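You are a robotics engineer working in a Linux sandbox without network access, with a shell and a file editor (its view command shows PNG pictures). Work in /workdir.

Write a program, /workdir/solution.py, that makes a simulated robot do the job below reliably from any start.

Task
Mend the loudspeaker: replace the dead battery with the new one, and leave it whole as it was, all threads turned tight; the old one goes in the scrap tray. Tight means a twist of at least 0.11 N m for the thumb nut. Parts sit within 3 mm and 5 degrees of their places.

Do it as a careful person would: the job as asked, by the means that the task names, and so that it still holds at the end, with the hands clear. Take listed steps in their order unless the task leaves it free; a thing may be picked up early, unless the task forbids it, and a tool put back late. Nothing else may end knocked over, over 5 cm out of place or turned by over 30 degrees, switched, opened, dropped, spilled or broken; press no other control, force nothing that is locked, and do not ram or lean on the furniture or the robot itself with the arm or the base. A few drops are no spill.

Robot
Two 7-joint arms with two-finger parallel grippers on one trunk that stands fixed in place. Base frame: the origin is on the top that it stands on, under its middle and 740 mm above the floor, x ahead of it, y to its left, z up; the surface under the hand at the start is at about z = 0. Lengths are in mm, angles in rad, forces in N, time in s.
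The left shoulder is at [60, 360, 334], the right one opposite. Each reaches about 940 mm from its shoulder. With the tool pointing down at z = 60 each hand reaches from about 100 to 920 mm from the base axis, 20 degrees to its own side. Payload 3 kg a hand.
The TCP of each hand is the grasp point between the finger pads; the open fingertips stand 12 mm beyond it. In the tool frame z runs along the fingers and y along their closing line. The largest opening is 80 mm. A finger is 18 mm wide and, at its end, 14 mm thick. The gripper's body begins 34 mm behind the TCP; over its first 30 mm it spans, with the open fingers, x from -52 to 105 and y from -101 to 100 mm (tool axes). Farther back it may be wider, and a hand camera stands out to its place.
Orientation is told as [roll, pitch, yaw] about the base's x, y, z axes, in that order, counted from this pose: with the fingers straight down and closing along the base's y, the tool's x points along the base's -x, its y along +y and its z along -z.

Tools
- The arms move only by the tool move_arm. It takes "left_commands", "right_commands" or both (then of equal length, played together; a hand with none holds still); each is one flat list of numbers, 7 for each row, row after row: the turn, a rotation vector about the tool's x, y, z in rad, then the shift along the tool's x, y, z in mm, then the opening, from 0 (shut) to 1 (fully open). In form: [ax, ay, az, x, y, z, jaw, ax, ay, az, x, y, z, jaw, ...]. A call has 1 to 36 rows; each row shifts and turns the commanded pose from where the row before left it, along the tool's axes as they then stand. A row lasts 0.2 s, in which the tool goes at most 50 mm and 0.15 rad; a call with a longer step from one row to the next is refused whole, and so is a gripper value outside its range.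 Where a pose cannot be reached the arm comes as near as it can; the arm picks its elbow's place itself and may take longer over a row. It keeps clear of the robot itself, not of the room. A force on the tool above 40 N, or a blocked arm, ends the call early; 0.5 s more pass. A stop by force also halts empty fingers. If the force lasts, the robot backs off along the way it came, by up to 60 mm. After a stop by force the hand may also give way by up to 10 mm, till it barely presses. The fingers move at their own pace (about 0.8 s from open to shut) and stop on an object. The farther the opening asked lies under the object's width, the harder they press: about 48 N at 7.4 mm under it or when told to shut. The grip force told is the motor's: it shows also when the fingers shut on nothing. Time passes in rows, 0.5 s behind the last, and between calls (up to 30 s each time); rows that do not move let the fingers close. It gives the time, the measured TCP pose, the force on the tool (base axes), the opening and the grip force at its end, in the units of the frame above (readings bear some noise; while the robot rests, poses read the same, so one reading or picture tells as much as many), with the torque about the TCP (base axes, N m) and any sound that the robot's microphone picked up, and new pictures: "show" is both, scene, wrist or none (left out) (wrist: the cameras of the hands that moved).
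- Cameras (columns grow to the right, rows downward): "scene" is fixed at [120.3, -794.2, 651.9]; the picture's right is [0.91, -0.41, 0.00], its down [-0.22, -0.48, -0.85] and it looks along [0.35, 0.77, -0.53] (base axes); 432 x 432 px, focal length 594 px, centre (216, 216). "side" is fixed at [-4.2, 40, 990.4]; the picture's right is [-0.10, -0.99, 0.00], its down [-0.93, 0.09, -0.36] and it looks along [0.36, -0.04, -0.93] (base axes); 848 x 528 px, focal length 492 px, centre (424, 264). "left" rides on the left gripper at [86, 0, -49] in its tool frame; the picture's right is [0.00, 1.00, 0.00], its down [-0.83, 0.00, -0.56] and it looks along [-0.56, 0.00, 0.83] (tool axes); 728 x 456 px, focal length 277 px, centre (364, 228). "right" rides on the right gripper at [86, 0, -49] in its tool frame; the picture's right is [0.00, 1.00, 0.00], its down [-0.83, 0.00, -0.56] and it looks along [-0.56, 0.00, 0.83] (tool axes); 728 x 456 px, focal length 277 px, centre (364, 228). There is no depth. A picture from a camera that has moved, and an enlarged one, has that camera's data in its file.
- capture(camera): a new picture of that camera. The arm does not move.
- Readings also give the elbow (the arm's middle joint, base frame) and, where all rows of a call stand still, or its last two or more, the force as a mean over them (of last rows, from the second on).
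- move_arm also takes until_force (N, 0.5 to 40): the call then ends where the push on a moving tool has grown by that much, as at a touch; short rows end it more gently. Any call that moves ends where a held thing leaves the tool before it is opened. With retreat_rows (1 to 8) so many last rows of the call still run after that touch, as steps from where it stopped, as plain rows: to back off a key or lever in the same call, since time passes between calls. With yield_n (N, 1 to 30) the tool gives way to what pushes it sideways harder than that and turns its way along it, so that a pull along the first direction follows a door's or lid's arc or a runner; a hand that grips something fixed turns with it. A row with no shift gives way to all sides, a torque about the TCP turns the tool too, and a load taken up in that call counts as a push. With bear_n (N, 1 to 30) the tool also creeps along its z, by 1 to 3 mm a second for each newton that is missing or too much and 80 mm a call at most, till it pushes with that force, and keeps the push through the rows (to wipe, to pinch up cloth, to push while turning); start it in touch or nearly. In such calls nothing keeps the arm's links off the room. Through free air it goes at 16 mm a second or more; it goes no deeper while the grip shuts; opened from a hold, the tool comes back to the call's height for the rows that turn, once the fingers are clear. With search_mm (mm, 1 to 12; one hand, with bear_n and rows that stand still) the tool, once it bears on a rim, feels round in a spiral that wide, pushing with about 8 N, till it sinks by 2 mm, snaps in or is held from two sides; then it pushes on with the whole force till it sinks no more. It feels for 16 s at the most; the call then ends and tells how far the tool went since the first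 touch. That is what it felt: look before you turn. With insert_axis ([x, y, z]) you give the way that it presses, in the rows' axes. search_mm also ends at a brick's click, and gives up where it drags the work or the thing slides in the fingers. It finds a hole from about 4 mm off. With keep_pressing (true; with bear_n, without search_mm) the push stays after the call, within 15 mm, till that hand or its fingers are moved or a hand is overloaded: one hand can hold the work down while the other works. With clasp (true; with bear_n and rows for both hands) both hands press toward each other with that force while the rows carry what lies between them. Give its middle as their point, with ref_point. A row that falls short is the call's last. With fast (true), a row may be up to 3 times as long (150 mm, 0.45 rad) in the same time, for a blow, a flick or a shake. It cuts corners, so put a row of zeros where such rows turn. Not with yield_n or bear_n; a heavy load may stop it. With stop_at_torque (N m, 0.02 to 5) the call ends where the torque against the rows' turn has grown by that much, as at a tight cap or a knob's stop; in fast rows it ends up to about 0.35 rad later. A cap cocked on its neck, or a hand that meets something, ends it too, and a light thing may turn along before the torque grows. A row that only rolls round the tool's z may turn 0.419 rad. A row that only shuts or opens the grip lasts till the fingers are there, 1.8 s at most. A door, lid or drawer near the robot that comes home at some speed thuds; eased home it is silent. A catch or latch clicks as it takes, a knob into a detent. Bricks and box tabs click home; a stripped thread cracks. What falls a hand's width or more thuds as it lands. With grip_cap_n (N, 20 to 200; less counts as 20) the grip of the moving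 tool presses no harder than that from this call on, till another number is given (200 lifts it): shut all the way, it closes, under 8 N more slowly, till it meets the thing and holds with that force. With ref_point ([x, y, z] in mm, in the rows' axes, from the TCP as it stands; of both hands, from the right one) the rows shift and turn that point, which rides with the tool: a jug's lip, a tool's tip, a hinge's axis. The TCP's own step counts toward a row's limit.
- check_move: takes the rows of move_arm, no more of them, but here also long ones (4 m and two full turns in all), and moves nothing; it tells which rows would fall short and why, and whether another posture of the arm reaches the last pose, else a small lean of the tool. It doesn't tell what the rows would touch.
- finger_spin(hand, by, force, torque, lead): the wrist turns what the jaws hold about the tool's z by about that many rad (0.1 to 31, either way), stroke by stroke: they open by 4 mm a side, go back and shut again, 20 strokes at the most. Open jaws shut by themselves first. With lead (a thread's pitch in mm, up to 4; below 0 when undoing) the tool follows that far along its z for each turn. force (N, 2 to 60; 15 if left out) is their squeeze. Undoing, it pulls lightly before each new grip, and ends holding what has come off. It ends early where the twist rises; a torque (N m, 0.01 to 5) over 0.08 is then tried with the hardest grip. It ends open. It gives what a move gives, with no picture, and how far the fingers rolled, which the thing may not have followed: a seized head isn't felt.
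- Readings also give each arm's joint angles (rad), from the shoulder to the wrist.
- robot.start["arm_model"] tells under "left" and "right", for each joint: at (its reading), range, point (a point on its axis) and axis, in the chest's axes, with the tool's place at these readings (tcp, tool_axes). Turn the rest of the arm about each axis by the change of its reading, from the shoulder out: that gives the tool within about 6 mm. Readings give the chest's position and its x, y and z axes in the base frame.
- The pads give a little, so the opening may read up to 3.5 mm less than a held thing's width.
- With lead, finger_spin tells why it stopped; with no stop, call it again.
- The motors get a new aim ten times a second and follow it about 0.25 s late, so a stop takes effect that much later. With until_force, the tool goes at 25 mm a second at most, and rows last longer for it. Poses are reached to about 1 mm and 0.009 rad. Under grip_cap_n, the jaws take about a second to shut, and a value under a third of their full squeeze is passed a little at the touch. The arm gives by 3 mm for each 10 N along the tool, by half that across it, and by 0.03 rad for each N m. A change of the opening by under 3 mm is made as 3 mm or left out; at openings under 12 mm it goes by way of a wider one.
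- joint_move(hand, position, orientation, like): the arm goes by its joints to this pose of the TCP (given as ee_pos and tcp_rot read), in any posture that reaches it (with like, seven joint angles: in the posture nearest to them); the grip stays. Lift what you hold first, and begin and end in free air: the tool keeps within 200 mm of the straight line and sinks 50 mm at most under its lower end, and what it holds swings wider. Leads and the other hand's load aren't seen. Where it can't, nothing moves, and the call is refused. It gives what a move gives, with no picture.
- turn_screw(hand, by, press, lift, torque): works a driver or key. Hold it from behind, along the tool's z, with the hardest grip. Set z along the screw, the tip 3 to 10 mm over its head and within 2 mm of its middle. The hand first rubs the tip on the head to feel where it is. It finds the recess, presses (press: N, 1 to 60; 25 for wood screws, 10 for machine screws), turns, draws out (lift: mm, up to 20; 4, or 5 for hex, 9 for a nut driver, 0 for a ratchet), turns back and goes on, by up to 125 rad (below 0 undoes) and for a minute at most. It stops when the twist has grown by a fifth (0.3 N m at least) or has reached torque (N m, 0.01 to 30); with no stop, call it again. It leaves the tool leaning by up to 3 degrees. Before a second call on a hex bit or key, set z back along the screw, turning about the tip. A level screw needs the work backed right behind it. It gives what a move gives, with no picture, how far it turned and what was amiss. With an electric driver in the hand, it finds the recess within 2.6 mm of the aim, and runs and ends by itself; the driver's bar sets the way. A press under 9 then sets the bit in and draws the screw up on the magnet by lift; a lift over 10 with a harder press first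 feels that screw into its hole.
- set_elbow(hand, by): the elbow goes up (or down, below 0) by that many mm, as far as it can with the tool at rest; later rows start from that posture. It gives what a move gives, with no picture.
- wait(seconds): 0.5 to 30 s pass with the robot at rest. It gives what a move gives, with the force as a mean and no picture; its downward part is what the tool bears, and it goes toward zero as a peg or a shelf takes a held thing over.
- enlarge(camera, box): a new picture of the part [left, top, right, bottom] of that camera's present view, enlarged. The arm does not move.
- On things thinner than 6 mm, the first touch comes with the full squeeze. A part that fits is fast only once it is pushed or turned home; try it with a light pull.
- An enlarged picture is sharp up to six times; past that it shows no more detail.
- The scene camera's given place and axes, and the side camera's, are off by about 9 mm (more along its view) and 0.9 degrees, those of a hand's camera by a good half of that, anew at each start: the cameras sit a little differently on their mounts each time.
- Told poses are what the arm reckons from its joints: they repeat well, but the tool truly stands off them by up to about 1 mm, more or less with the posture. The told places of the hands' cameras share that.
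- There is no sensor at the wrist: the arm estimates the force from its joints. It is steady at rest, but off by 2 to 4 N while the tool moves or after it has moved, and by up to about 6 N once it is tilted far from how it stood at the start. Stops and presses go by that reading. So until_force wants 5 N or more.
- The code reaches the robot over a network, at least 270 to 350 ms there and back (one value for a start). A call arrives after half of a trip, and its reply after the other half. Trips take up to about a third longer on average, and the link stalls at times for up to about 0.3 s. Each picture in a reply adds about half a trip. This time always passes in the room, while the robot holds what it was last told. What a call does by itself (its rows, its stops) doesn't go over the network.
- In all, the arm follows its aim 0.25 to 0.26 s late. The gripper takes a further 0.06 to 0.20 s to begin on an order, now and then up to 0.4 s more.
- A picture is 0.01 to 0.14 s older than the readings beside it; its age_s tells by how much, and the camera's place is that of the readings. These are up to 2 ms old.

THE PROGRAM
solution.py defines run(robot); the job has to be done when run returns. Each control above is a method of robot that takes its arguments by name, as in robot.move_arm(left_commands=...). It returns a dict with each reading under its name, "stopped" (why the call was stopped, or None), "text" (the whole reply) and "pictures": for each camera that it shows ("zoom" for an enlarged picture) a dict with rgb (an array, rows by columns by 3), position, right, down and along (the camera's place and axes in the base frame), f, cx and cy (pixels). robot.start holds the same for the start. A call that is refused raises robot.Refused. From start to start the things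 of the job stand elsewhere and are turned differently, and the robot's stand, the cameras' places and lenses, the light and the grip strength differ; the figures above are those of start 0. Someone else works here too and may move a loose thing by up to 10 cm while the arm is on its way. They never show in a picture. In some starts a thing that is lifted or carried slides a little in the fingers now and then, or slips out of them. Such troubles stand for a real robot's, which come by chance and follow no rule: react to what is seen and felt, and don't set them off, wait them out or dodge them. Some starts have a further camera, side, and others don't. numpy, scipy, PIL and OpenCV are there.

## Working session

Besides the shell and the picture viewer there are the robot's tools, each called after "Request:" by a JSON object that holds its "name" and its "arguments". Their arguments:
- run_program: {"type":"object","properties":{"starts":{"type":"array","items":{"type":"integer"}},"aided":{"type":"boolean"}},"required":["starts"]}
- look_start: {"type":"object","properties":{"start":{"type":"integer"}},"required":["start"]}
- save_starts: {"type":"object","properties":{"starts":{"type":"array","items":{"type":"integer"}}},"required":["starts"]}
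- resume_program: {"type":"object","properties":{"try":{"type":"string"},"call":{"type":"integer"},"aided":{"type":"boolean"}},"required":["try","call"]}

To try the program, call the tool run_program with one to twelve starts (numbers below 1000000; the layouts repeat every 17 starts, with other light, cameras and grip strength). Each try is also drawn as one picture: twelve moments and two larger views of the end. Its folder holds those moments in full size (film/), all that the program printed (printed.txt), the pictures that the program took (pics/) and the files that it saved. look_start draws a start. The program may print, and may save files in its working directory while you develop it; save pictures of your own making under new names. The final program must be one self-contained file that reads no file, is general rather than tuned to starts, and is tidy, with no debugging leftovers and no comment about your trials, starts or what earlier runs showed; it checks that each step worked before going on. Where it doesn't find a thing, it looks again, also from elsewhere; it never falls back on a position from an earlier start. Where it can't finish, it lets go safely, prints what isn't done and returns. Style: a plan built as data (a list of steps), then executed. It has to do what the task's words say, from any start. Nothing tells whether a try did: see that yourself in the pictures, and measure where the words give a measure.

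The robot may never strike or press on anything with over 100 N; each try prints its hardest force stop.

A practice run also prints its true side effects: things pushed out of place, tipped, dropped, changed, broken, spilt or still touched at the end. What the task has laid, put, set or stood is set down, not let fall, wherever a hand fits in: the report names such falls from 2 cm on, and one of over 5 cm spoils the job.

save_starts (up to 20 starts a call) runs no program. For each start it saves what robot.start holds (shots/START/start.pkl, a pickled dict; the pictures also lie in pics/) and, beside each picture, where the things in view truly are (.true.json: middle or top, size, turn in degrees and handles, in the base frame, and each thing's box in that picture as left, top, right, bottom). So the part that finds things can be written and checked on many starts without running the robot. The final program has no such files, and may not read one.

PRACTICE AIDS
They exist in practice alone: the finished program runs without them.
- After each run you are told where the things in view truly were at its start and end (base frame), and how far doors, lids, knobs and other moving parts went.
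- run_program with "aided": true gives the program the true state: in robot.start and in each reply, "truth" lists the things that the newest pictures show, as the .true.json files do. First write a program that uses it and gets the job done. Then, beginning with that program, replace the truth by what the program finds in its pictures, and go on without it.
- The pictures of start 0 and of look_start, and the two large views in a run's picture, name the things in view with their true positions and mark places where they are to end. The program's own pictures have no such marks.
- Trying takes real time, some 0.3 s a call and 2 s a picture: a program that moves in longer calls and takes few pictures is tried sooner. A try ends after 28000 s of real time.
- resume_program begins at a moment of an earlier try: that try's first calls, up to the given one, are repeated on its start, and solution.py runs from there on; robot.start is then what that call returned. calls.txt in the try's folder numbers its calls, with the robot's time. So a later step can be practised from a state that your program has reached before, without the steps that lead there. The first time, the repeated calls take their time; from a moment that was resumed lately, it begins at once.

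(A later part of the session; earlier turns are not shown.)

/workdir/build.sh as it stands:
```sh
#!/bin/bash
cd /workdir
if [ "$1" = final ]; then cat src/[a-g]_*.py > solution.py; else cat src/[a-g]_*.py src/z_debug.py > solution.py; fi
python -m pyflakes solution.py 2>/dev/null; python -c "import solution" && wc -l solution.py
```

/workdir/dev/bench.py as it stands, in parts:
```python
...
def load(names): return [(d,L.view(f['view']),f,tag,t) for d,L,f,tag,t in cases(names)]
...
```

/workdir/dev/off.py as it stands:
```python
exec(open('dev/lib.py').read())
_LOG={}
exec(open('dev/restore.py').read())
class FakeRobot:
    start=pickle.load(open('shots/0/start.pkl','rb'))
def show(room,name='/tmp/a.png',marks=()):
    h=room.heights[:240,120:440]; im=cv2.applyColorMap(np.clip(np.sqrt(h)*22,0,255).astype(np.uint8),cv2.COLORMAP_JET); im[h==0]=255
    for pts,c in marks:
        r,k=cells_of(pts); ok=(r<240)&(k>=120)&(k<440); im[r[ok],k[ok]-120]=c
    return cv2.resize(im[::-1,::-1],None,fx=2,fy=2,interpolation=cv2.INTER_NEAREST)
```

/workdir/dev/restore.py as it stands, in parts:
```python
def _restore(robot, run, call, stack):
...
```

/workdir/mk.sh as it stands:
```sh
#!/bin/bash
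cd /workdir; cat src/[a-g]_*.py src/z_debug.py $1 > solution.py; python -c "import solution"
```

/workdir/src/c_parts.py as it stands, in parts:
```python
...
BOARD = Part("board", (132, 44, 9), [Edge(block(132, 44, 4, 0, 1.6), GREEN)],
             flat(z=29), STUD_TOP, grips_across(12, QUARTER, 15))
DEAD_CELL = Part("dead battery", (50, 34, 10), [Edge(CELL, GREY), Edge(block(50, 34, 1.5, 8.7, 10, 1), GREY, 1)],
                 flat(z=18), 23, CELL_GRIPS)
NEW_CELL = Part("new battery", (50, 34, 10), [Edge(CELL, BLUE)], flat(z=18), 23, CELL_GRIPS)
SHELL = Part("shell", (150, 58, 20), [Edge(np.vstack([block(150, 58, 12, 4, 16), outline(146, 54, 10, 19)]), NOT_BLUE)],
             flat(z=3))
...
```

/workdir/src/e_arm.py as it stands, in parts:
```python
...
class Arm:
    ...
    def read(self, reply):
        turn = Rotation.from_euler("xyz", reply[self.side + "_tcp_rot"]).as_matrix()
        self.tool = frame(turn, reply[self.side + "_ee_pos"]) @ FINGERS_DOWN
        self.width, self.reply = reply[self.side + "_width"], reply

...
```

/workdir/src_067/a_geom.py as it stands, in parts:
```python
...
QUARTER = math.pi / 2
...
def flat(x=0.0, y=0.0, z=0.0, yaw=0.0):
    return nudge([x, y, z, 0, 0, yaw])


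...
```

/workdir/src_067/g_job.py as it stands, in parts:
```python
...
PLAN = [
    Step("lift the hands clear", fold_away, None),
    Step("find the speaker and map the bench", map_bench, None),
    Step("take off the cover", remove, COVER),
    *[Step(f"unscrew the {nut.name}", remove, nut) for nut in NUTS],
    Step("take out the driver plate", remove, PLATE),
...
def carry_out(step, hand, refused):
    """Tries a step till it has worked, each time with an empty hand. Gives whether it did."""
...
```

```bash
cd /workdir; cat src/g_job.py src/z_debug.py; cat dev/x4.py lg.sh nl.sh
```

```text
# ---------------------------------------------------------------- the steps

STROKE, NUT_OPENING = 4.6, 27.0
ATTEMPTS = 12


def fold_away(hand, _):
    """Lifts both hands clear of the bench and parks the left one."""
    for arm in (hand.helper, hand.arm):
        top = flat(-30, 0, max(380 - arm.aim[2, 3], 0)) @ arm.aim
        onward = arm.line(top, flat(120, 40, -60) @ PARKED) if arm is hand.helper else []
        arm.go(arm.line(arm.aim, top) + onward, FULLY_OPEN)
    hand.helper.swing(PARKED, PARKED_POSTURE)


def find_speaker(hand):
    """Gives a picture that shows the closed speaker, and its cover's pose."""
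    for x, y, yaw in [(300, -20, QUARTER), (300, 150, QUARTER), (330, 80, 0), (300, -200, QUARTER)]:
        view = hand.look_down(x, y, yaw, 380)
        hand.eye.learn_table(view)
        for cover in search(view, COVER, COVER.seat[2, 3]):
            return view, cover @ flat(yaw=math.pi * (wrap(yaw_of(cover)) > 0))
    raise Setback("the speaker is nowhere to be seen")


def map_bench(hand, _):
    """Finds the speaker, calibrates the camera on it, and maps what stands round it."""
    arm, bench = hand.arm, hand.bench
    overview, cover = find_speaker(hand)
    poses = [cover @ hand_pose(x, 0, 116, yaw) for x, yaw in ((0, math.pi), (0, -QUARTER), (0, QUARTER), (70, QUARTER))]
    close_views = [hand.look_from(poses[0])] + [hand.look(arm.line(arm.aim, pose)) for pose in poses[1:]]
    cover = hand.eye.calibrate(close_views + [overview], cover)
    if cover is None:
        raise Setback("the pictures of the speaker do not agree")
    bench.speaker = levelled(cover, 0)
    x, y = cover[:2, 3]
    views = [hand.look_down(x, y - 40, 0, 380), hand.look_from(hand_pose(x + 200, y - 100, 380, math.pi)), overview]
    for part in (TRAY, NEW_CELL):
        any(bench.spot(view, part) for view in views)
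    bench.ground = carve(views, bench.things())


def take_out(hand, part):
    """Grips a part that sits in the speaker."""
    hand.grasp(part, hand.inspect_speaker(part), part.grips[0])


def unclip(hand):
    """Pulls the cover off while its side pressure holds the shell against the jig's rim."""
    arm, sideways = hand.arm, hand.bench.speaker[:3, 1]
    start = arm.aim
    for lean in (8, 11, 14):
        leaning = flat(*lean * sideways) @ start
        hand.move(arm.line(arm.aim, leaning, 2))
        for lift in range(2, 12):
            hand.move([raised(leaning, lift)])
            if arm.heard("pop"):
                hand.move(arm.line(arm.aim, raised(start, lift)))
                return
            if arm.tool[2, 3] > start[2, 3] + 4:
                break
        hand.move(arm.line(arm.aim, start, 3))
    hand.let_go()
    hand.bench.stack.append(COVER)
    raise Setback("the cover did not come off")


def nut_grip(hand, nut, height, angle):
    """The hand's pose at the start of a stroke by that angle."""
    stud = hand.bench.speaker @ nut.seat
    return hand_pose(*stud[:2, 3], height + nut.grips[0].pose[2, 3], hand.arm.middle_yaw(stud) - angle / 2)


def stroke(hand, nut, height, angle, pace=.41, **options):
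    """Takes a new grip on a nut with its underside at that height and turns it by the angle (above 0: off).

    Gives how far it turned, and whether it met resistance."""
    arm, grip = hand.arm, nut_grip(hand, nut, height, angle)
    hand.move([*arm.roll(arm.aim, arm.yaw(grip) - arm.yaw(arm.aim)), grip], NUT_OPENING)
    arm.settle()
    rise = np.clip(height + angle * THREAD_LEAD, nut.seat[2, 3], NUT_ON_STUD) - height
    resisted = hand.feel(arm.roll(grip, angle, rise, pace), 0, **options)
    if abs(arm.width - 16.7) > 3:
        hand.move([arm.aim], NUT_OPENING)
        raise hand.lose(nut, hand.bench.place_of(nut), "is not on its stud")
    return abs(arm.yaw(arm.tool) - arm.yaw(grip)), resisted


def plate_height(view, bench, nut):
    plate = refine([view], PLATE, bench.place_of(PLATE), (2, 2, 3, .02, .04, .02))[0]
    return (plate @ flat(nut.seat[0, 3], 0, PLATE.size[2]))[2, 3]


def unscrew(hand, nut):
    """Turns a nut till it lifts off without the speaker."""
    arm, bench = hand.arm, hand.bench
    hand.inspect_speaker(PLATE)
    stud, turned = bench.place_of(nut), 0.0
    grip = nut_grip(hand, nut, stud[2, 3], STROKE)
    hand.look_from(raised(grip, 30), NUT_OPENING)
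    hand.move(arm.line(arm.aim, grip, 5), until_force=12)
    while turned < 2 * THREAD_TURN:
        turned += stroke(hand, nut, min(stud[2, 3] + turned * THREAD_LEAD, NUT_ON_STUD), STROKE)[0]
        if turned > THREAD_TURN + 2:
            before, after = hand.look(), hand.look([raised(arm.aim, 3.5)])
            if plate_height(after, bench, nut) - plate_height(before, bench, nut) < 1.5:
                resting = refine([before], nut, levelled(stud, NUT_ON_STUD))[0]
                return hand.take_up(after, nut, after.tool @ inverse(before.tool) @ resting)
            hand.move([raised(arm.aim, -3.5)])
    raise Setback(f"the {nut.name} did not come off")


def remove(hand, part):
    """Takes a part off the speaker and lays it on the table."""
    if part not in hand.bench.stack:
        hand.inspect(part)
        return
    if part in NUTS:
        unscrew(hand, part)
    else:
        take_out(hand, part)
    if part is COVER:
        unclip(hand)
    hand.lay_aside()


def check_tray(bench, view):
    tray, agreement = refine([view], TRAY, bench.loose[TRAY], reaches=(30, 14, 8))
    if agreement < .4 or apart(tray, bench.loose[TRAY]) > 8:
        del bench.loose[TRAY]
        raise Setback("the scrap tray has been moved")


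def in_tray(bench, part, pose):
    corners = carry(inverse(bench.loose[TRAY]) @ pose, body_of(part.size))
    return np.all(np.abs(corners[:, :2]) < np.array(TRAY.size[:2]) / 2 + 2) and corners[:, 2].min() < TRAY_FLOOR + 4


def scrap(hand, part):
    """Lays a part in the scrap tray."""
    arm, bench = hand.arm, hand.bench
    if TRAY not in bench.loose:
        hand.find(TRAY)
    if part in bench.stack:
        take_out(hand, part)
    elif in_tray(bench, part, bench.loose[part]):
        return bench.forget(part)
    else:
        grip = hand.inspect(part)
        hand.grasp(part, bench.loose[part], grip)
    target = hand.place_in_tray()
    check_tray(bench, hand.look_from(raised(target, 70) @ inverse(hand.hold)))
    if hand.lower(target, 30) > 6:
        raise Setback(f"the {part.name} did not reach the tray's floor")
    rest = hand.resting()
    left = levelled(hand.let_go(), TRAY_FLOOR) @ rest
    view = hand.look(arm.line(arm.aim, raised(arm.aim, 90)))
    left, agreement = refine([view], part, left, reaches=(30, 14, 6))
    if agreement < .5 or not in_tray(bench, part, left):
        raise hand.lose(part, left, "does not lie in the tray")


def bring(hand, part):
    """Measures the speaker's place, then fetches the part that comes next."""
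    hand.inspect_speaker(PLATE if PLATE in hand.bench.stack else SHELL)
    hand.fetch(part)


def insert(hand, part, target, snug=1.5, allowed=1.5):
    """Lowers the held part into the speaker, feeling round for the way in if it stands on an edge."""
    arm = hand.arm
    if hand.lower(target, max(part.entry - target[2, 3], 0) + hand.slide_room() + 2) > snug:
        hand.feel([arm.aim] * 2, bear_n=8, search_mm=4)
        hand.feel(arm.line(arm.aim, raised(arm.aim, -hand.height_above(target) - 4), 2), until_force=8)
    gap = hand.height_above(target)
    if not -2.5 < gap < allowed:
        if part in NUTS and gap < 0:  # upside down, a nut slides over the stud without taking its thread
            hand.hold = part.look_alikes(hand.hold)[2]
        hand.lay_aside()
        raise hand.lose(part, hand.bench.place_of(part), "did not go into its place")


def leave(hand, part):
    """Lets go of a part in the speaker and checks that it sits there."""
    pose = hand.let_go()
    hand.bench.stack.append(part)
    try:
        hand.inspect_speaker(part)
    except Setback:
        raise hand.lose(part, pose, "does not sit in its place") from None


def fit(hand, part):
    """Lays a part in its place in the speaker."""
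    bring(hand, part)
    insert(hand, part, hand.bench.speaker @ part.seat)
    leave(hand, part)


def tighten(hand, nut):
    """Runs a nut down its stud, then turns it slowly till it has resisted twice. Gives whether it did."""
    turned, resisted_before = 0.0, False
    for _ in range(20):
        height = max(NUT_ON_STUD - turned * THREAD_LEAD, nut.seat[2, 3])
        if turned < THREAD_TURN - 2.5:
            turned += stroke(hand, nut, height, -min(STROKE, THREAD_TURN - 1.5 - turned), stop_at_torque=.3)[0]
            continue
        angle, resisted = stroke(hand, nut, height, -2.6, pace=.075, stop_at_torque=.25)
        turned += angle
        if resisted and resisted_before and angle < .4:
            return True
        resisted_before = resisted
    return False


def screw_on(hand, nut):
    """Sets a nut on its stud and turns it tight."""
    arm, bench = hand.arm, hand.bench
    if nut in bench.stack:
        unscrew(hand, nut)
        hand.lay_aside()
    bring(hand, nut)
    grip = nut_grip(hand, nut, NUT_ON_STUD, -STROKE)
    insert(hand, nut, flat(*grip[:2, 3], NUT_ON_STUD, yaw_of(grip @ hand.hold)), 1.2, 2.5)
    hand.let_go()
    bench.stack.append(nut)
    tight = tighten(hand, nut)
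    hand.move([arm.aim, *arm.line(arm.aim, raised(arm.aim, 30), 15)], NUT_OPENING)
    if not tight:
        unscrew(hand, nut)
        hand.hold = nut.look_alikes(hand.hold)[2]
        raise Setback(f"the {nut.name} does not get tight, so it is taken to be upside down")


def push_home(hand):
    """Pushes straight down, harder step by step, till there is a snap. Gives whether it came."""
    arm = hand.arm
    for depth in (6, *[1.5] * 12):
        x, y, push = arm.reply["right_wrist_force"]
        if push > 34:
            break
        hand.feel([flat(.1 * x, .1 * y, -depth) @ arm.aim] * 2)
        if arm.heard("snap"):
            return True
    return False


def clip_on(hand, cover):
    """Sets the cover on the shell and pushes it home."""
    bring(hand, cover)
    insert(hand, cover, hand.bench.speaker @ cover.seat, 2.5, 2.5)
    if not (hand.arm.heard("snap") or push_home(hand)):
        raise Setback("the cover did not snap in")
    hand.let_go()
    hand.bench.stack.append(cover)


def stand_back(hand, _):
    hand.inspect_speaker(COVER)
    hand.survey()


Step = namedtuple("Step", "aim action part")
PLAN = [
    Step("lift the hands clear", fold_away, None),
    Step("find the speaker and map the bench", map_bench, None),
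    Step("take off the cover", remove, COVER),
    *[Step(f"unscrew the {nut.name}", remove, nut) for nut in NUTS],
    Step("take out the driver plate", remove, PLATE),
    Step("take out the board", remove, BOARD),
    Step("put the dead battery in the scrap tray", scrap, DEAD_CELL),
    Step("put in the new battery", fit, NEW_CELL),
    Step("put back the board", fit, BOARD),
    Step("put back the driver plate", fit, PLATE),
    *[Step(f"screw the {nut.name} tight", screw_on, nut) for nut in NUTS],
    Step("clip the cover on", clip_on, COVER),
    Step("check the speaker and stand back", stand_back, None),
]


def carry_out(step, hand, refused):
    """Tries a step till it has worked, each time with an empty hand. Gives whether it did."""
    for _ in range(ATTEMPTS):
        try:
            if hand.held:
                hand.lay_aside()
            if step.part:
                hand.survey()
            if hand.astray:
                hand.recover()
            step.action(hand, step.part)
            return True
        except (Setback, refused) as trouble:
            print(f"While trying to {step.aim}: {trouble}.")
    return False


def withdraw(hand, refused):
    """Sets down what the hand holds, opens it and lifts it clear, as far as each of these can be done."""
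    arm = hand.arm
    for action in (lambda: hand.held and hand.lay_aside(),
                   lambda: hand.held and hand.feel(arm.line(arm.aim, raised(arm.aim, -arm.aim[2, 3])), until_force=8),
                   hand.let_go, lambda: arm.go(arm.line(arm.aim, raised(arm.aim, max(300 - arm.aim[2, 3], 0))))):
        with contextlib.suppress(Setback, refused):
            action()


def run(robot):
    hand = Hand(robot)
    for number, step in enumerate(PLAN):
        if not carry_out(step, hand, robot.Refused):
            withdraw(hand, robot.Refused)
            print("Not done: " + "; ".join(rest.aim for rest in PLAN[number:]) + ".")
            return
    print("The loudspeaker is mended.")


# ================================================================ development only
import sys, pickle, time, traceback
_run = run
_LOG = dict(views=[], fits=[], moves=[])
def _p(pose): return "(%.1f %.1f %.1f | %.1f t%.1f)" % (*pose[:3, 3], math.degrees(yaw_of(pose)), math.degrees(tilt_of(pose)))
def _caller(n=2):
    return ">".join(f.name for f in traceback.extract_stack()[:-n] if f.name not in ("run", "_w", "<module>", "<listcomp>", "move", "feel", "follow", "carry_out", "main") and f.filename == _caller.__code__.co_filename)
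def _hook(owner, name, after):
    old = getattr(owner, name) if owner else globals()[name]
    def _w(*a, **k):
        r = old(*a, **k); after(r, *a, **k); return r
    setattr(owner, name, _w) if owner else globals().__setitem__(name, _w)
_N = [0]
def _read(r, arm, reply):
    if reply is arm.robot.start: return
    _N[0] += 1; s = arm.side
    ex = [l.replace("the force on the tool changed by as much as was asked; the commanded pose now lies on the row's line, as far along as the tool got", "TOUCH").replace("the torque grew by the amount asked; the commanded pose is now the measured one", "TWIST").replace(" (right hand)", "")[:250] for l in reply["text"].split("\n") if not l.startswith(("left_", "right_", "left j", "right j", "time_s", "chest", "head ", "stops so", "picture"))]
    d = (arm.tool - arm.aim)[:3, 3]
    _LOG["moves"].append((_N[0], _caller(), arm.aim, arm.tool, reply[s + "_joint angles"], reply["stopped"]))
    print("#%d t%.0f %s %s d%s F%s Tz%.2f w%.1f q%.1f" % (_N[0], reply["time_s"], _caller(), _p(arm.tool @ FINGERS_DOWN), d.round(1).tolist(), reply[s + "_wrist_force"], reply[s + "_ft_torque"][2], arm.width, reply[s + "_joint angles"][2]), *ex)
    if reply.get("truth"): _LOG["truth"] = reply["truth"]
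def _view(r, view, picture, tool, eye):
    view.n = len(_LOG["views"])
    _LOG["views"].append(dict(call=_N[0], tag=_caller(), jpg=cv2.imencode(".png", picture["rgb"])[1], cam={k: picture[k] for k in picture if k != "rgb"}, tool=tool, truth=_LOG.pop("truth", None)))
    _LOG["eye"] = eye
def _refine(r, views, part, pose, *a, **k):
    c = _caller().replace(">refine_held", "")
    if "search" in c or "triangulate" in c: return
    _LOG["fits"].append(dict(view=views[0].n, part=part.name, prior=pose, pose=r[0], agreement=r[1], tag=c))
    t = ""
    for o in _LOG["views"][views[0].n]["truth"] or []:
        if "centre" in o and o["name"].split()[-1] == part.name.split()[-1] and np.linalg.norm(np.array(o["centre"][:2]) - r[0][:2, 3]) < 25: t += " TRUE %s %s %s z%s" % (o["centre"][:2], o["yaw"], o.get("tilt"), o["foot_top_z"][0])
    print("     fit v%d %s %s -> %s a%.2f%s" % (views[0].n, part.name, _p(pose), _p(r[0]), r[1], t))
_refine0 = refine
_hook(Arm, "read", _read); _hook(View, "__init__", _view); _hook(None, "refine", _refine)
_hook(Bench, "spot", lambda r, b, v, p: print("     spot v%d %s %s" % (v.n, p.name, _p(b.loose[p]) if r else "NOT SEEN")))
_hook(Hand, "lower", lambda r, h, *a: print("     gap %.1f" % r))
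_hook(Hand, "choose_grip", lambda r, h, p, *a: print("     grip", [g is r[0] for g in p.grips].index(True), r[0].side, r[0].suits, "c%.1f" % r[1]))
def _truth(view, part):
    return [(o["centre"], o["yaw"], o.get("tilt"), o["foot_top_z"]) for o in _LOG["views"][view.n]["truth"] or [] if "centre" in o and o["name"].split()[-1] == part.name.split()[-1] and (part.name[:4] not in ("dead", "new ") or o["name"] == part.name)]
_hook(None, "triangulate", lambda r, v, p, *a: print("     tri v%d %s %s TRUE %s" % (v[0].n, p.name, [_p(q @ p.middle) + " a%.2f" % _refine0(v, p, q, [1e-4] * 6, (4,))[1] for q in r[:3]], _truth(v[0], p))))
_hook(Bench, "note", lambda r, b, p, q: print("     note", p.name, _p(b.place_of(p))))
_carry = carry_out
def carry_out(step, hand, refused):
    print("==", step.aim); _LOG["hand"] = hand
    return _carry(step, hand, refused)
def run(robot):
    real = sys.stdout; sys.stdout = open("out.txt", "w", buffering=1); t0 = time.process_time()
    try:
        _run(robot)
    except Exception:
        print("CRASH", traceback.format_exc())
    h = _LOG.pop("hand"); e = _LOG.pop("eye", None)
    pickle.dump(dict(_LOG, mount=h.eye.mount, table=h.eye.table_colour, ground=h.bench.ground.astype(np.int16)), open("log.pkl", "wb"))
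    sys.stdout.flush(); sys.stdout = real
    L = open("out.txt").read().splitlines()
    print("\n".join([l[:160] for l in L if l.startswith(("While", "Not done", "The loud", "CRASH"))][:12]), "cpu %.0f" % (time.process_time() - t0))
# self-made drops, for practising the recovery
import random
_lf = Hand.look_from
_R = {}
def _drop_from(hand, goal, opening=None):
    c = _caller()
    if hand.held and c.endswith("lower") and _R["left"] and hand.held.name.split()[-1] in _R["which"] and _R["rng"].random() < _R["p"]:
        _R["left"] -= 1
        arm = hand.arm; old = hand.look
        def look(poses=(), openings=None):
            hand.look = old
            top = max(p[2, 3] for p in poses); ks = [k for k, p in enumerate(poses) if p[2, 3] > top - 1]; k = _R["rng"].choice(ks)
            print("While DROPPING", hand.held.name, _p(poses[k] @ hand.hold))
            o = [0] * (k + 1) + [min(arm.width + 8, 80)] * 3 + [0] * 20
            poses = list(poses[:k + 4]); poses += [poses[-1]] * 7
            return old(poses, o[:len(poses) + 1])
        hand.look = look
    return _lf(hand, goal, opening)
Hand.look_from = _drop_from
_run0 = _run
def _run(robot):
    _R.update(rng=random.Random(7 + int(robot.start["pictures"]["right"]["rgb"].sum())), left=3, p=.22, which=("nut", "cover", "plate", "board", "battery"))
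    _run0(robot)
#!/bin/bash
# lg.sh RUN FROM-PATTERN [lines]
sed -n "/$2/,\$p" /workdir/runs/$1*/out.txt | grep -v "^    [ ~]*[~^]" | sed -E 's/_run>//; s/look_from>look/LF/; s/ Tz[-0-9.]+//; s/ q[-0-9.]+//; s/; the commanded pose.*//' | cut -c1-${4:-190} | head -${3:-80}
#!/bin/bash
# compact recovery log: nl.sh RUN pattern lines
./lg.sh $1 "$2" 3000 400 | grep "While\|grip \|note\|gap\|==\|lay_aside>look\|tri v.*\|>grasp\|lower (\|turn_over" | sed -E 's/_drop_from>//; s/^#([0-9]+) t[0-9]+ \S*>([a-z_]+>[a-z_]+) /#\1 \2 /; s/ d\[[^]]*\]//; s/stopped in row [0-9]+: //; s/\(\[([^]]*)\], ([-0-9.]+), ([0-9]+), \[[^]]*\]\)/<\1 y\2 t\3>/g; s/\.0\b//g' | cut -c1-${4:-170} | head -${3:-60}
```

```bash
cd /workdir; ./build.sh; cat dev/t_place.py; time python3 dev/t_place.py 2>&1 | tail -30
```

```text
1596 solution.py
exec(open('dev/off.py').read())
rng=np.random.default_rng(int(sys.argv[1]) if len(sys.argv)>1 else 0)
seen={}
for d in sorted(glob.glob('runs/0[3-9]*/log.pkl'))[::-1]:
    n=int(d.split('start')[1].split('/')[0])%17
    if n in seen: continue
    L=pickle.load(open(d,'rb'))
    if not L['views'] or not L['views'][0]['tag'].startswith('map_bench') or not any(v['truth'] for v in L['views'][:9]): continue
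    seen[n]=d
print(sorted(seen))
for n,d in sorted(seen.items()):
    hand=_restore(FakeRobot,d.split('/')[1],16,[SHELL,DEAD_CELL,BOARD,PLATE,*NUTS,COVER]); b=hand.bench; arm=hand.arm
    out=[]
    for part in (COVER,*NUTS,PLATE,BOARD):
        pose=b.place_of(part)
        arm.aim=pose@part.grips[0].pose if part not in NUTS else nut_grip(hand,part,51,-STROKE)
        hand.held,hand.hold,arm.width=part,inverse(arm.aim)@levelled(pose,pose[2,3] if part not in NUTS else 51),part.grips[0].width-.8
        b.forget(part); place=hand.free_places()[0]@hand.resting()
        b.loose[part]=flat(*rng.uniform(-2,2,2))@place@flat(yaw=rng.uniform(-.02,.02))
    hand.held=None
    for part in (NEW_CELL,BOARD,PLATE,*NUTS,COVER):
        if part not in b.loose: continue
        g,c=hand.choose_grip(part,True,None); p=b.loose.pop(part); b.stack.append(part)
        out.append('%s(%d,%d) %s%.1f'%(part.name[:5],*p[:2,3],'' if g.suits else '!!',c))
    print(n,*out)
[0, 1, 2, 3, 4, 5, 6, 7, 8, 9, 10, 11, 12, 13, 14, 15, 16]
0 new b(201,-104) 0.0 board(431,33) 0.0 drive(341,336) 0.0 right(278,231) 0.0 left (385,215) 0.0 cover(205,34) 0.0
1 new b(153,117) 0.0 board(356,65) 0.0 drive(340,-55) 0.0 right(339,-190) 0.0 left (308,-114) 0.0 cover(293,291) 0.0
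2 new b(222,-42) 0.5 board(430,79) 0.0 drive(399,275) 0.0 right(400,-39) 0.0 left (294,276) 0.0 cover(205,109) 0.0
3 new b(352,-41) 0.0 board(416,123) 0.0 drive(294,333) 0.0 right(203,-23) 0.0 left (368,321) 0.0 cover(206,123) 0.0
4 new b(405,-39) 0.5 board(399,126) 0.0 drive(383,-174) 0.0 right(295,334) 0.0 left (368,321) 0.0 cover(204,123) 0.0
5 new b(151,48) 0.5 board(236,198) 0.0 drive(489,-9) 2.5 right(191,109) 0.0 left (234,65) 0.0 cover(399,-9) 0.0
6 new b(353,155) !!3.3 board(386,276) 0.0 drive(401,-115) 0.5 right(356,-158) 0.0 left (353,-68) 0.0 cover(296,351) 0.0
7 new b(355,6) !!4.3 board(368,186) 0.0 drive(191,-54) 0.0 right(413,-204) 0.0 left (383,-189) 0.5 cover(295,289) 0.0
8 new b(226,200) !!3.2 board(311,-99) 0.0 drive(324,350) 0.0 right(310,229) 0.0 left (326,-161) 0.0 cover(204,34) 0.0
9 new b(414,163) !!10.5 board(401,304) 0.0 drive(324,336) 0.0 right(206,-25) 0.0 left (310,-68) 0.0 cover(204,126) 0.0
10 new b(425,267) !!4.1 board(309,96) 0.0 drive(203,-10) 0.0 right(400,109) 0.0 left (281,33) 0.0 cover(203,169) 0.0
11 new b(398,24) 0.0 board(416,141) 0.5 drive(386,-203) 0.0 right(296,335) 0.0 left (371,319) 0.0 cover(204,124) 0.0
12 new b(181,147) 0.0 board(295,48) 0.0 drive(400,-116) 0.0 right(205,20) 0.0 left (204,81) 0.0 cover(326,348) 0.0
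13 new b(270,-116) 0.0 board(428,124) 0.0 drive(310,335) 0.0 right(401,260) 0.0 left (218,-39) 0.0 cover(205,123) 0.0
14 new b(154,-5) !!3.0 board(278,273) 0.0 drive(491,-158) 0.0 right(445,-191) 0.0 left (386,-85) 0.0 cover(263,-70) 0.0
15 new b(242,40) 0.0 board(416,-130) 0.0 drive(188,155) 0.0 right(340,-70) 0.0 left (339,-129) 0.0 cover(310,349) 0.0
16 new b(398,226) !!6.8 board(491,-23) 0.0 drive(356,334) 2.5 right(339,111) 0.0 left (190,66) 0.0 cover(413,-23) 0.0
real	0m38.599s
user	0m32.546s
sys	0m2.769s
```

```bash
cd /workdir; for r in 067_start94 067_start92 067_start96; do echo == $r; grep -n "While" runs/$r*/out.txt | cut -c1-200; done; ./lg.sh 067_start94 "DROPPING board" 14 230;  ./lg.sh 067_start92 "^#120 " 14 230; ./lg.sh 067_start96 "^#123 " 12 230
```

```text
== 067_start94
159:While DROPPING board (318.8 129.2 67.0 | -89.7 t0.2)
161:While trying to take out the board: the board slipped out of the fingers.
207:While trying to take out the board: the board is nowhere to be seen.
249:While trying to take out the board: the board is nowhere to be seen.
293:While trying to take out the board: the board is nowhere to be seen.
331:While trying to take out the board: the board is nowhere to be seen.
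359:While trying to take out the board: the board is nowhere to be seen.
396:While trying to take out the board: the board is nowhere to be seen.
437:While trying to take out the board: the board is nowhere to be seen.
469:While trying to take out the board: the board is nowhere to be seen.
510:While trying to take out the board: the board is nowhere to be seen.
547:While trying to take out the board: the board is nowhere to be seen.
582:While trying to take out the board: the board is nowhere to be seen.
== 067_start92
31:While trying to take off the cover: the cover slipped out of the fingers.
86:While DROPPING right nut (377.9 -148.4 133.3 | -157.4 t0.0)
88:While trying to unscrew the right nut: the right nut slipped out of the fingers.
248:While DROPPING new battery (412.4 -101.6 265.0 | -20.4 t0.1)
251:While trying to put in the new battery: the new battery slipped out of the fingers.
275:While trying to put in the new battery: the arm was stopped: stopped in row 32 (right hand): the force on the tool passed its limit at 40 N (the readings are from after the stop); the commanded po
288:While trying to put in the new battery: the arm was stopped: stopped in row 26 (right hand): the force on the tool passed its limit at 40 N (the readings are from after the stop); the commanded po
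302:While trying to put in the new battery: the arm was stopped: stopped in row 26 (right hand): the force on the tool passed its limit at 40 N (the readings are from after the stop); the commanded po
323:While trying to put in the new battery: the fingers met something on their way to the new battery.
346:While trying to put in the new battery: the fingers missed the new battery.
379:While trying to put in the new battery: the fingers met something on their way to the new battery.
396:While trying to put in the new battery: the fingers met something on their way to the new battery.
413:While trying to put in the new battery: the fingers met something on their way to the new battery.
509:While trying to screw the right nut tight: the fingers met something on their way to the right nut.
== 067_start96
137:While DROPPING driver plate (289.4 92.4 73.0 | -89.3 t0.0)
139:While trying to take out the driver plate: the driver plate slipped out of the fingers.
252:While DROPPING new battery (353.3 83.3 70.9 | -118.5 t0.1)
254:While trying to put in the new battery: the new battery slipped out of the fingers.
282:While trying to put in the new battery: the fingers met something on their way to the new battery.
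420:While DROPPING right nut (307.9 191.9 74.1 | 29.0 t0.1)
422:While trying to screw the right nut tight: the right nut slipped out of the fingers.
While DROPPING board (318.8 129.2 67.0 | -89.7 t0.2)
#95 t321 remove>lay_aside>touch_down>lower>_drop_from>LF>look (350.1 194.8 81.3 | 0.2 t0.3) d[0.7, -0.4, -0.2] F[0.4, 0.1, 0.1] w0.0
While trying to take out the board: the board slipped out of the fingers.
#96 t327 survey>look_down>_drop_from>LF (337.3 34.4 360.8 | 89.7 t17.5) d[-0.9, 0.7, 0.8] F[-1.6, -0.7, 0.0] w79.9
     spot v34 scrap tray (429.6 -91.6 0.0 | 167.7 t0.0)
     spot v34 new battery (414.6 164.7 -0.0 | 43.3 t0.0)
     spot v34 cover (205.0 126.2 0.0 | -90.1 t0.0)
     spot v34 right nut NOT SEEN
     spot v34 left nut NOT SEEN
     spot v34 driver plate (326.2 337.2 -0.0 | -89.8 t0.0)
#97 t331 recover>locate>look_down>_drop_from>LF (349.1 162.8 319.4 | 89.7 t17.6) d[-0.9, 0.1, -0.6] F[-0.1, 0.5, 2.2] w79.9
#98 t333 recover>locate>look_down>_drop_from>LF (320.4 252.7 319.4 | 89.8 t17.5) d[0.4, 0.0, -0.6] F[-1.5, 0.5, -0.9] w79.9
#99 t336 recover>locate>look_down>_drop_from>LF (399.6 72.4 320.8 | 89.9 t17.5) d[-0.4, -0.3, 0.8] F[-1.9, 3.4, -0.5] w79.9
     tri v35 board ['(338.3 128.1 39.4 | 91.4 t76.7) a0.64'] TRUE [([340.0, 129.0, 31.0], -90.0, 76, [9.0, 54.0])]
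#120 t443 fit>bring>inspect_speaker>_drop_from>LF (267.2 123.6 102.6 | 90.3 t34.3) d[0.4, -0.1, -0.4] F[-1.5, -2.3, 0.8] w79.8
     fit v56 shell (267.2 80.7 3.0 | -89.4 t0.0) -> (267.2 80.5 3.0 | -89.6 t0.0) a1.00 TRUE [268.0, 80.0] -90.0 0 z3.0
     grip 42 0 False c4.3
     grip 42 0 False c4.3
#121 t447 fit>bring>fetch>inspect>_drop_from>LF (355.4 7.4 77.2 | 153.0 t34.6) d[0.8, -0.1, -0.1] F[-0.8, 0.1, 1.5] w79.8
     fit v57 new battery (354.6 7.5 -0.0 | 63.3 t0.0) -> (354.5 6.2 -0.0 | 64.1 t0.0) a0.83 TRUE [355.0, 6.0] 64.0 0 z0.0
     grip 42 0 False c3.3
#122 t452 fit>bring>fetch>grasp (354.7 6.3 17.2 | 153.8 t34.6) d[0.2, 0.1, -0.1] F[-1.1, -0.7, 1.7] w59.7
#123 t454 fit>bring>fetch>grasp>look (354.6 6.3 17.2 | 153.8 t34.6) d[0.1, 0.1, -0.1] F[-1.1, -0.8, 1.8] w48.9
     fit v58 new battery (354.5 6.2 -0.0 | 64.1 t0.0) -> (354.5 6.2 -0.0 | 63.9 t0.0) a0.43 TRUE [355.0, 6.0] 64.0 0 z0.0
     fit v58 new battery (354.5 6.2 -0.0 | 63.9 t0.0) -> (354.0 6.2 -0.7 | 64.0 t0.1) a0.54 TRUE [355.0, 6.0] 64.0 0 z0.0
While DROPPING new battery (412.4 -101.6 265.0 | -20.4 t0.1)
#124 t462 fit>bring>fetch>lay_aside>touch_down>lower>_drop_from>LF>look (422.8 -121.3 282.1 | 54.1 t34.4) d[-0.2, 0.1, -0.1] F[-0.1, 0.4, 1.1] w57.0 heard: thud
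#125 t466 fit>bring>fetch>lay_aside>touch_down>lower>_drop_from>LF>look (427.7 -132.2 281.6 | 46.2 t34.4) d[-0.6, -1.0, -0.6] F[-0.9, -0.6, 1.3] w0.0
#123 t446 fit>bring>fetch>inspect>_drop_from>LF (398.2 24.2 76.9 | 26.3 t0.1) d[0.2, -0.2, -0.4] F[0.2, 0.0, -0.2] w79.6
     fit v54 new battery (398.0 24.4 -0.0 | 26.3 t0.0) -> (397.5 24.4 0.0 | 25.3 t0.0) a1.00 TRUE [398.0, 24.0] -154.0 0 z0.0
     grip 0 0 True c0.0
#124 t448 fit>bring>fetch>inspect>_drop_from>LF (398.2 24.2 76.9 | 25.3 t0.1) d[0.7, -0.2, -0.4] F[0.8, -0.5, 0.3] w79.6
     fit v55 new battery (397.5 24.4 0.0 | -154.7 t0.0) -> (397.4 24.4 0.0 | -154.6 t0.0) a1.00 TRUE [398.0, 24.0] -154.0 0 z0.0
     grip 0 0 True c-1.0
#125 t453 fit>bring>fetch>grasp (397.3 24.4 17.0 | 25.3 t0.1) d[-0.1, -0.0, -0.3] F[1.8, -0.6, -0.6] w43.7
#126 t454 fit>bring>fetch>grasp>look (397.2 24.4 17.1 | 25.4 t0.1) d[-0.2, -0.0, -0.2] F[1.7, -0.5, -0.5] w32.8
     fit v56 new battery (397.4 24.4 0.0 | -154.6 t0.0) -> (397.1 24.3 0.0 | -154.4 t0.0) a0.93 TRUE [398.0, 24.0] -154.0 0 z0.0
     fit v56 new battery (397.1 24.3 0.0 | -154.4 t0.0) -> (397.1 24.3 0.0 | -154.3 t0.3) a0.92 TRUE [398.0, 24.0] -154.0 0 z0.0
While DROPPING new battery (353.3 83.3 70.9 | -118.5 t0.1)
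#127 t461 fit>insert>lower>_drop_from>LF>look (326.9 118.0 87.9 | 82.8 t0.3) d[0.1, -0.8, -0.1] F[-0.1, -0.3, -0.1] w0.0
```

```bash
cd /workdir; cat > dev/x13.py <<'EOF'
exec(open("/workdir/dev/restore.py").read())
def _run(robot):
    robot.start["pictures"].setdefault("right", pickle.load(open("/workdir/shots/0/start.pkl", "rb"))["pictures"]["right"])
    x, y, z = robot.start["right_ee_pos"]; t = robot.start["time_s"]
    if t < 400:
        hand = _restore(robot, "067_start94", 95, [SHELL, DEAD_CELL]); hand.astray = (BOARD, flat(350, 194, 66, -QUARTER)); steps = PLAN[6:10]
    elif y < -100:
        hand = _restore(robot, "067_start92", 125, [SHELL]); hand.bench.loose.pop(NEW_CELL); hand.astray = (NEW_CELL, flat(427, -132, 265)); steps = PLAN[8:10]
    else:
        hand = _restore(robot, "067_start96", 127, [SHELL]); hand.bench.loose.pop(NEW_CELL); hand.astray = (NEW_CELL, flat(327, 118, 70, -1.6)); steps = PLAN[8:10]
    hand.bench.loose.pop(DEAD_CELL, None)
    for s in steps:
        if not carry_out(s, hand, robot.Refused): print("Not done", s.aim); return
    print("The loudspeaker done")
EOF
./mk.sh dev/x13.py; for r in 067_start94 067_start92 067_start96; do sed -n '93,97p;123,129p' runs/$r/calls.txt | cut -c1-100; echo; done
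```

```text
93 314.3 s move_arm
94 315.8 s move_arm
95 321.1 s move_arm
96 326.7 s move_arm
97 330.8 s move_arm
123 461.1 s move_arm
124 470.4 s move_arm
125 472.6 s move_arm
126 474.8 s move_arm
127 481.2 s move_arm
128 483.5 s joint_move
129 487.5 s move_arm

93 347.2 s move_arm
94 351.4 s move_arm
95 355.8 s move_arm
96 357.7 s move_arm
97 363.1 s move_arm
123 453.9 s move_arm
124 462.5 s move_arm
125 466.1 s move_arm
126 470.1 s move_arm
127 474.5 s move_arm
128 477.1 s move_arm
129 480.1 s move_arm

93 327.8 s move_arm
94 334.5 s move_arm
95 345.6 s move_arm
96 350.2 s move_arm
97 352.5 s move_arm
123 446.1 s move_arm
124 448.5 s move_arm
125 453.0 s move_arm
126 454.5 s move_arm
127 461.0 s move_arm
128 465.3 s move_arm
129 469.2 s move_arm
```

Request:
{"name": "resume_program", "arguments": {"try": "067_start94", "call": 95, "aided": true}}

```text
start 94: the program ran to its end; ended at 557 s after 67 calls; force stops 1, the hardest at 40 N; side effects: none; picture: runs/068_start94/film.png
truly, at the start (base frame, mm): new battery middle [414.0, 163.0, 5.0], turned 44.0 degrees; grille cover middle [318.0, 130.0, 40.0], turned -90.0 degrees; scrap tray top [429.0, -93.0, 4.0], turned 168.0 degrees; leaflet middle [570.0, 249.0, 133.0], turned -87.0 degrees; scrap tray middle [429.0, -93.0, 12.0], turned -12.0 degrees; power bank sleeve middle [468.0, -325.0, 41.0], turned -90.0 degrees; speaker back shell middle [318.0, 130.0, 28.0], turned -90.0 degrees; upper cell spacer middle [403.0, -390.0, 12.0], turned -90.0 degrees
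truly, at the end (base frame, mm): new battery middle [319.0, 131.0, 23.0], turned -90.0 degrees; amplifier board middle [319.0, 131.0, 34.0], turned -90.0 degrees; driver plate middle [326.0, 335.0, 8.0], turned -90.0 degrees; thumb nut middle [309.0, -70.0, 5.0], turned 29.0 degrees; thumb nut middle [205.0, -24.0, 5.0], turned 116.0 degrees; grille cover middle [205.0, 125.0, 21.0], turned -90.0 degrees; dead battery middle [430.0, -93.0, 9.0], turned -103.0 degrees; scrap tray top [429.0, -93.0, 4.0], turned 168.0 degrees; speaker back shell middle [318.0, 130.0, 28.0], turned -90.0 degrees; scrap tray middle [429.0, -93.0, 12.0], turned -12.0 degrees; leaflet middle [570.0, 249.0, 133.0], turned -87.0 degrees
The loudspeaker done cpu 14
```

Request:
{"name": "resume_program", "arguments": {"try": "067_start92", "call": 125, "aided": true}}

```text
start 92: the program ran to its end; ended at 616 s after 37 calls; force stops 0; side effects: none; picture: runs/069_start92/film.png
truly, at the start (base frame, mm): new battery middle [355.0, 6.0, 5.0], turned 64.0 degrees; grille cover middle [268.0, 80.0, 40.0], turned -90.0 degrees; scrap tray top [324.0, -130.0, 4.0], turned -107.0 degrees; leaflet middle [514.0, 119.0, 133.0], turned -93.0 degrees; power bank sleeve middle [418.0, -375.0, 41.0], turned -90.0 degrees; scrap tray middle [324.0, -130.0, 12.0], turned 73.0 degrees; speaker back shell middle [268.0, 80.0, 28.0], turned -90.0 degrees; round cell middle [208.0, -330.0, 36.0], turned -90.0 degrees; round cell middle [208.0, -364.0, 36.0], turned -90.0 degrees
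truly, at the end (base frame, mm): new battery middle [268.0, 81.0, 23.0], turned -90.0 degrees; amplifier board middle [267.0, 80.0, 34.0], turned -90.0 degrees; driver plate middle [190.0, -54.0, 8.0], turned 0.0 degrees; thumb nut middle [369.0, -235.0, 5.0], turned -148.0 degrees; thumb nut middle [391.0, -168.0, 5.0], turned 42.0 degrees; grille cover middle [290.0, 290.0, 21.0], turned -90.0 degrees; dead battery middle [326.0, -127.0, 9.0], turned -107.0 degrees; scrap tray top [324.0, -130.0, 4.0], turned -107.0 degrees; speaker back shell middle [268.0, 80.0, 28.0], turned -90.0 degrees; scrap tray middle [324.0, -130.0, 12.0], turned 73.0 degrees; leaflet middle [548.0, 126.0, 133.0], turned -86.0 degrees; round cell middle [208.0, -330.0, 36.0], turned -90.0 degrees
While trying to put in the new battery: the fingers met something on their way to the new battery.
The loudspeaker done cpu 13
```

Request:
{"name": "resume_program", "arguments": {"try": "067_start96", "call": 127, "aided": true}}

```text
start 96: the program ran to its end; ended at 649 s after 50 calls; force stops 0; side effects: none; picture: runs/070_start96/film.png
truly, at the start (base frame, mm): new battery middle [398.0, 24.0, 5.0], turned -154.0 degrees; grille cover middle [318.0, 130.0, 40.0], turned -90.0 degrees; scrap tray top [297.0, -107.0, 4.0], turned 101.0 degrees; leaflet middle [571.0, 18.0, 133.0], turned -86.0 degrees; power bank sleeve middle [468.0, -325.0, 41.0], turned -90.0 degrees; scrap tray middle [297.0, -107.0, 12.0], turned -79.0 degrees; upper cell spacer middle [403.0, -390.0, 12.0], turned -90.0 degrees; round cell middle [258.0, -280.0, 36.0], turned -90.0 degrees; usb module middle [408.0, -505.0, 6.0], turned -90.0 degrees; speaker back shell middle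 [318.0, 130.0, 28.0], turned -90.0 degrees
truly, at the end (base frame, mm): new battery middle [318.0, 131.0, 23.0], turned -90.0 degrees; amplifier board middle [318.0, 130.0, 34.0], turned -90.0 degrees; driver plate middle [280.0, 275.0, 8.0], turned 1.0 degrees; thumb nut middle [370.0, 318.0, 5.0], turned 30.0 degrees; thumb nut middle [296.0, 335.0, 5.0], turned 117.0 degrees; grille cover middle [205.0, 126.0, 21.0], turned -90.0 degrees; dead battery middle [299.0, -105.0, 9.0], turned -79.0 degrees; scrap tray top [297.0, -107.0, 4.0], turned 101.0 degrees; speaker back shell middle [318.0, 130.0, 28.0], turned -90.0 degrees; scrap tray middle [297.0, -107.0, 12.0], turned -79.0 degrees; leaflet middle [583.0, 19.0, 133.0], turned -87.0 degrees; round cell middle [258.0, -280.0, 36.0], turned -90.0 degrees
While trying to put in the new battery: the fingers met something on their way to the new battery.
The loudspeaker done cpu 11
```

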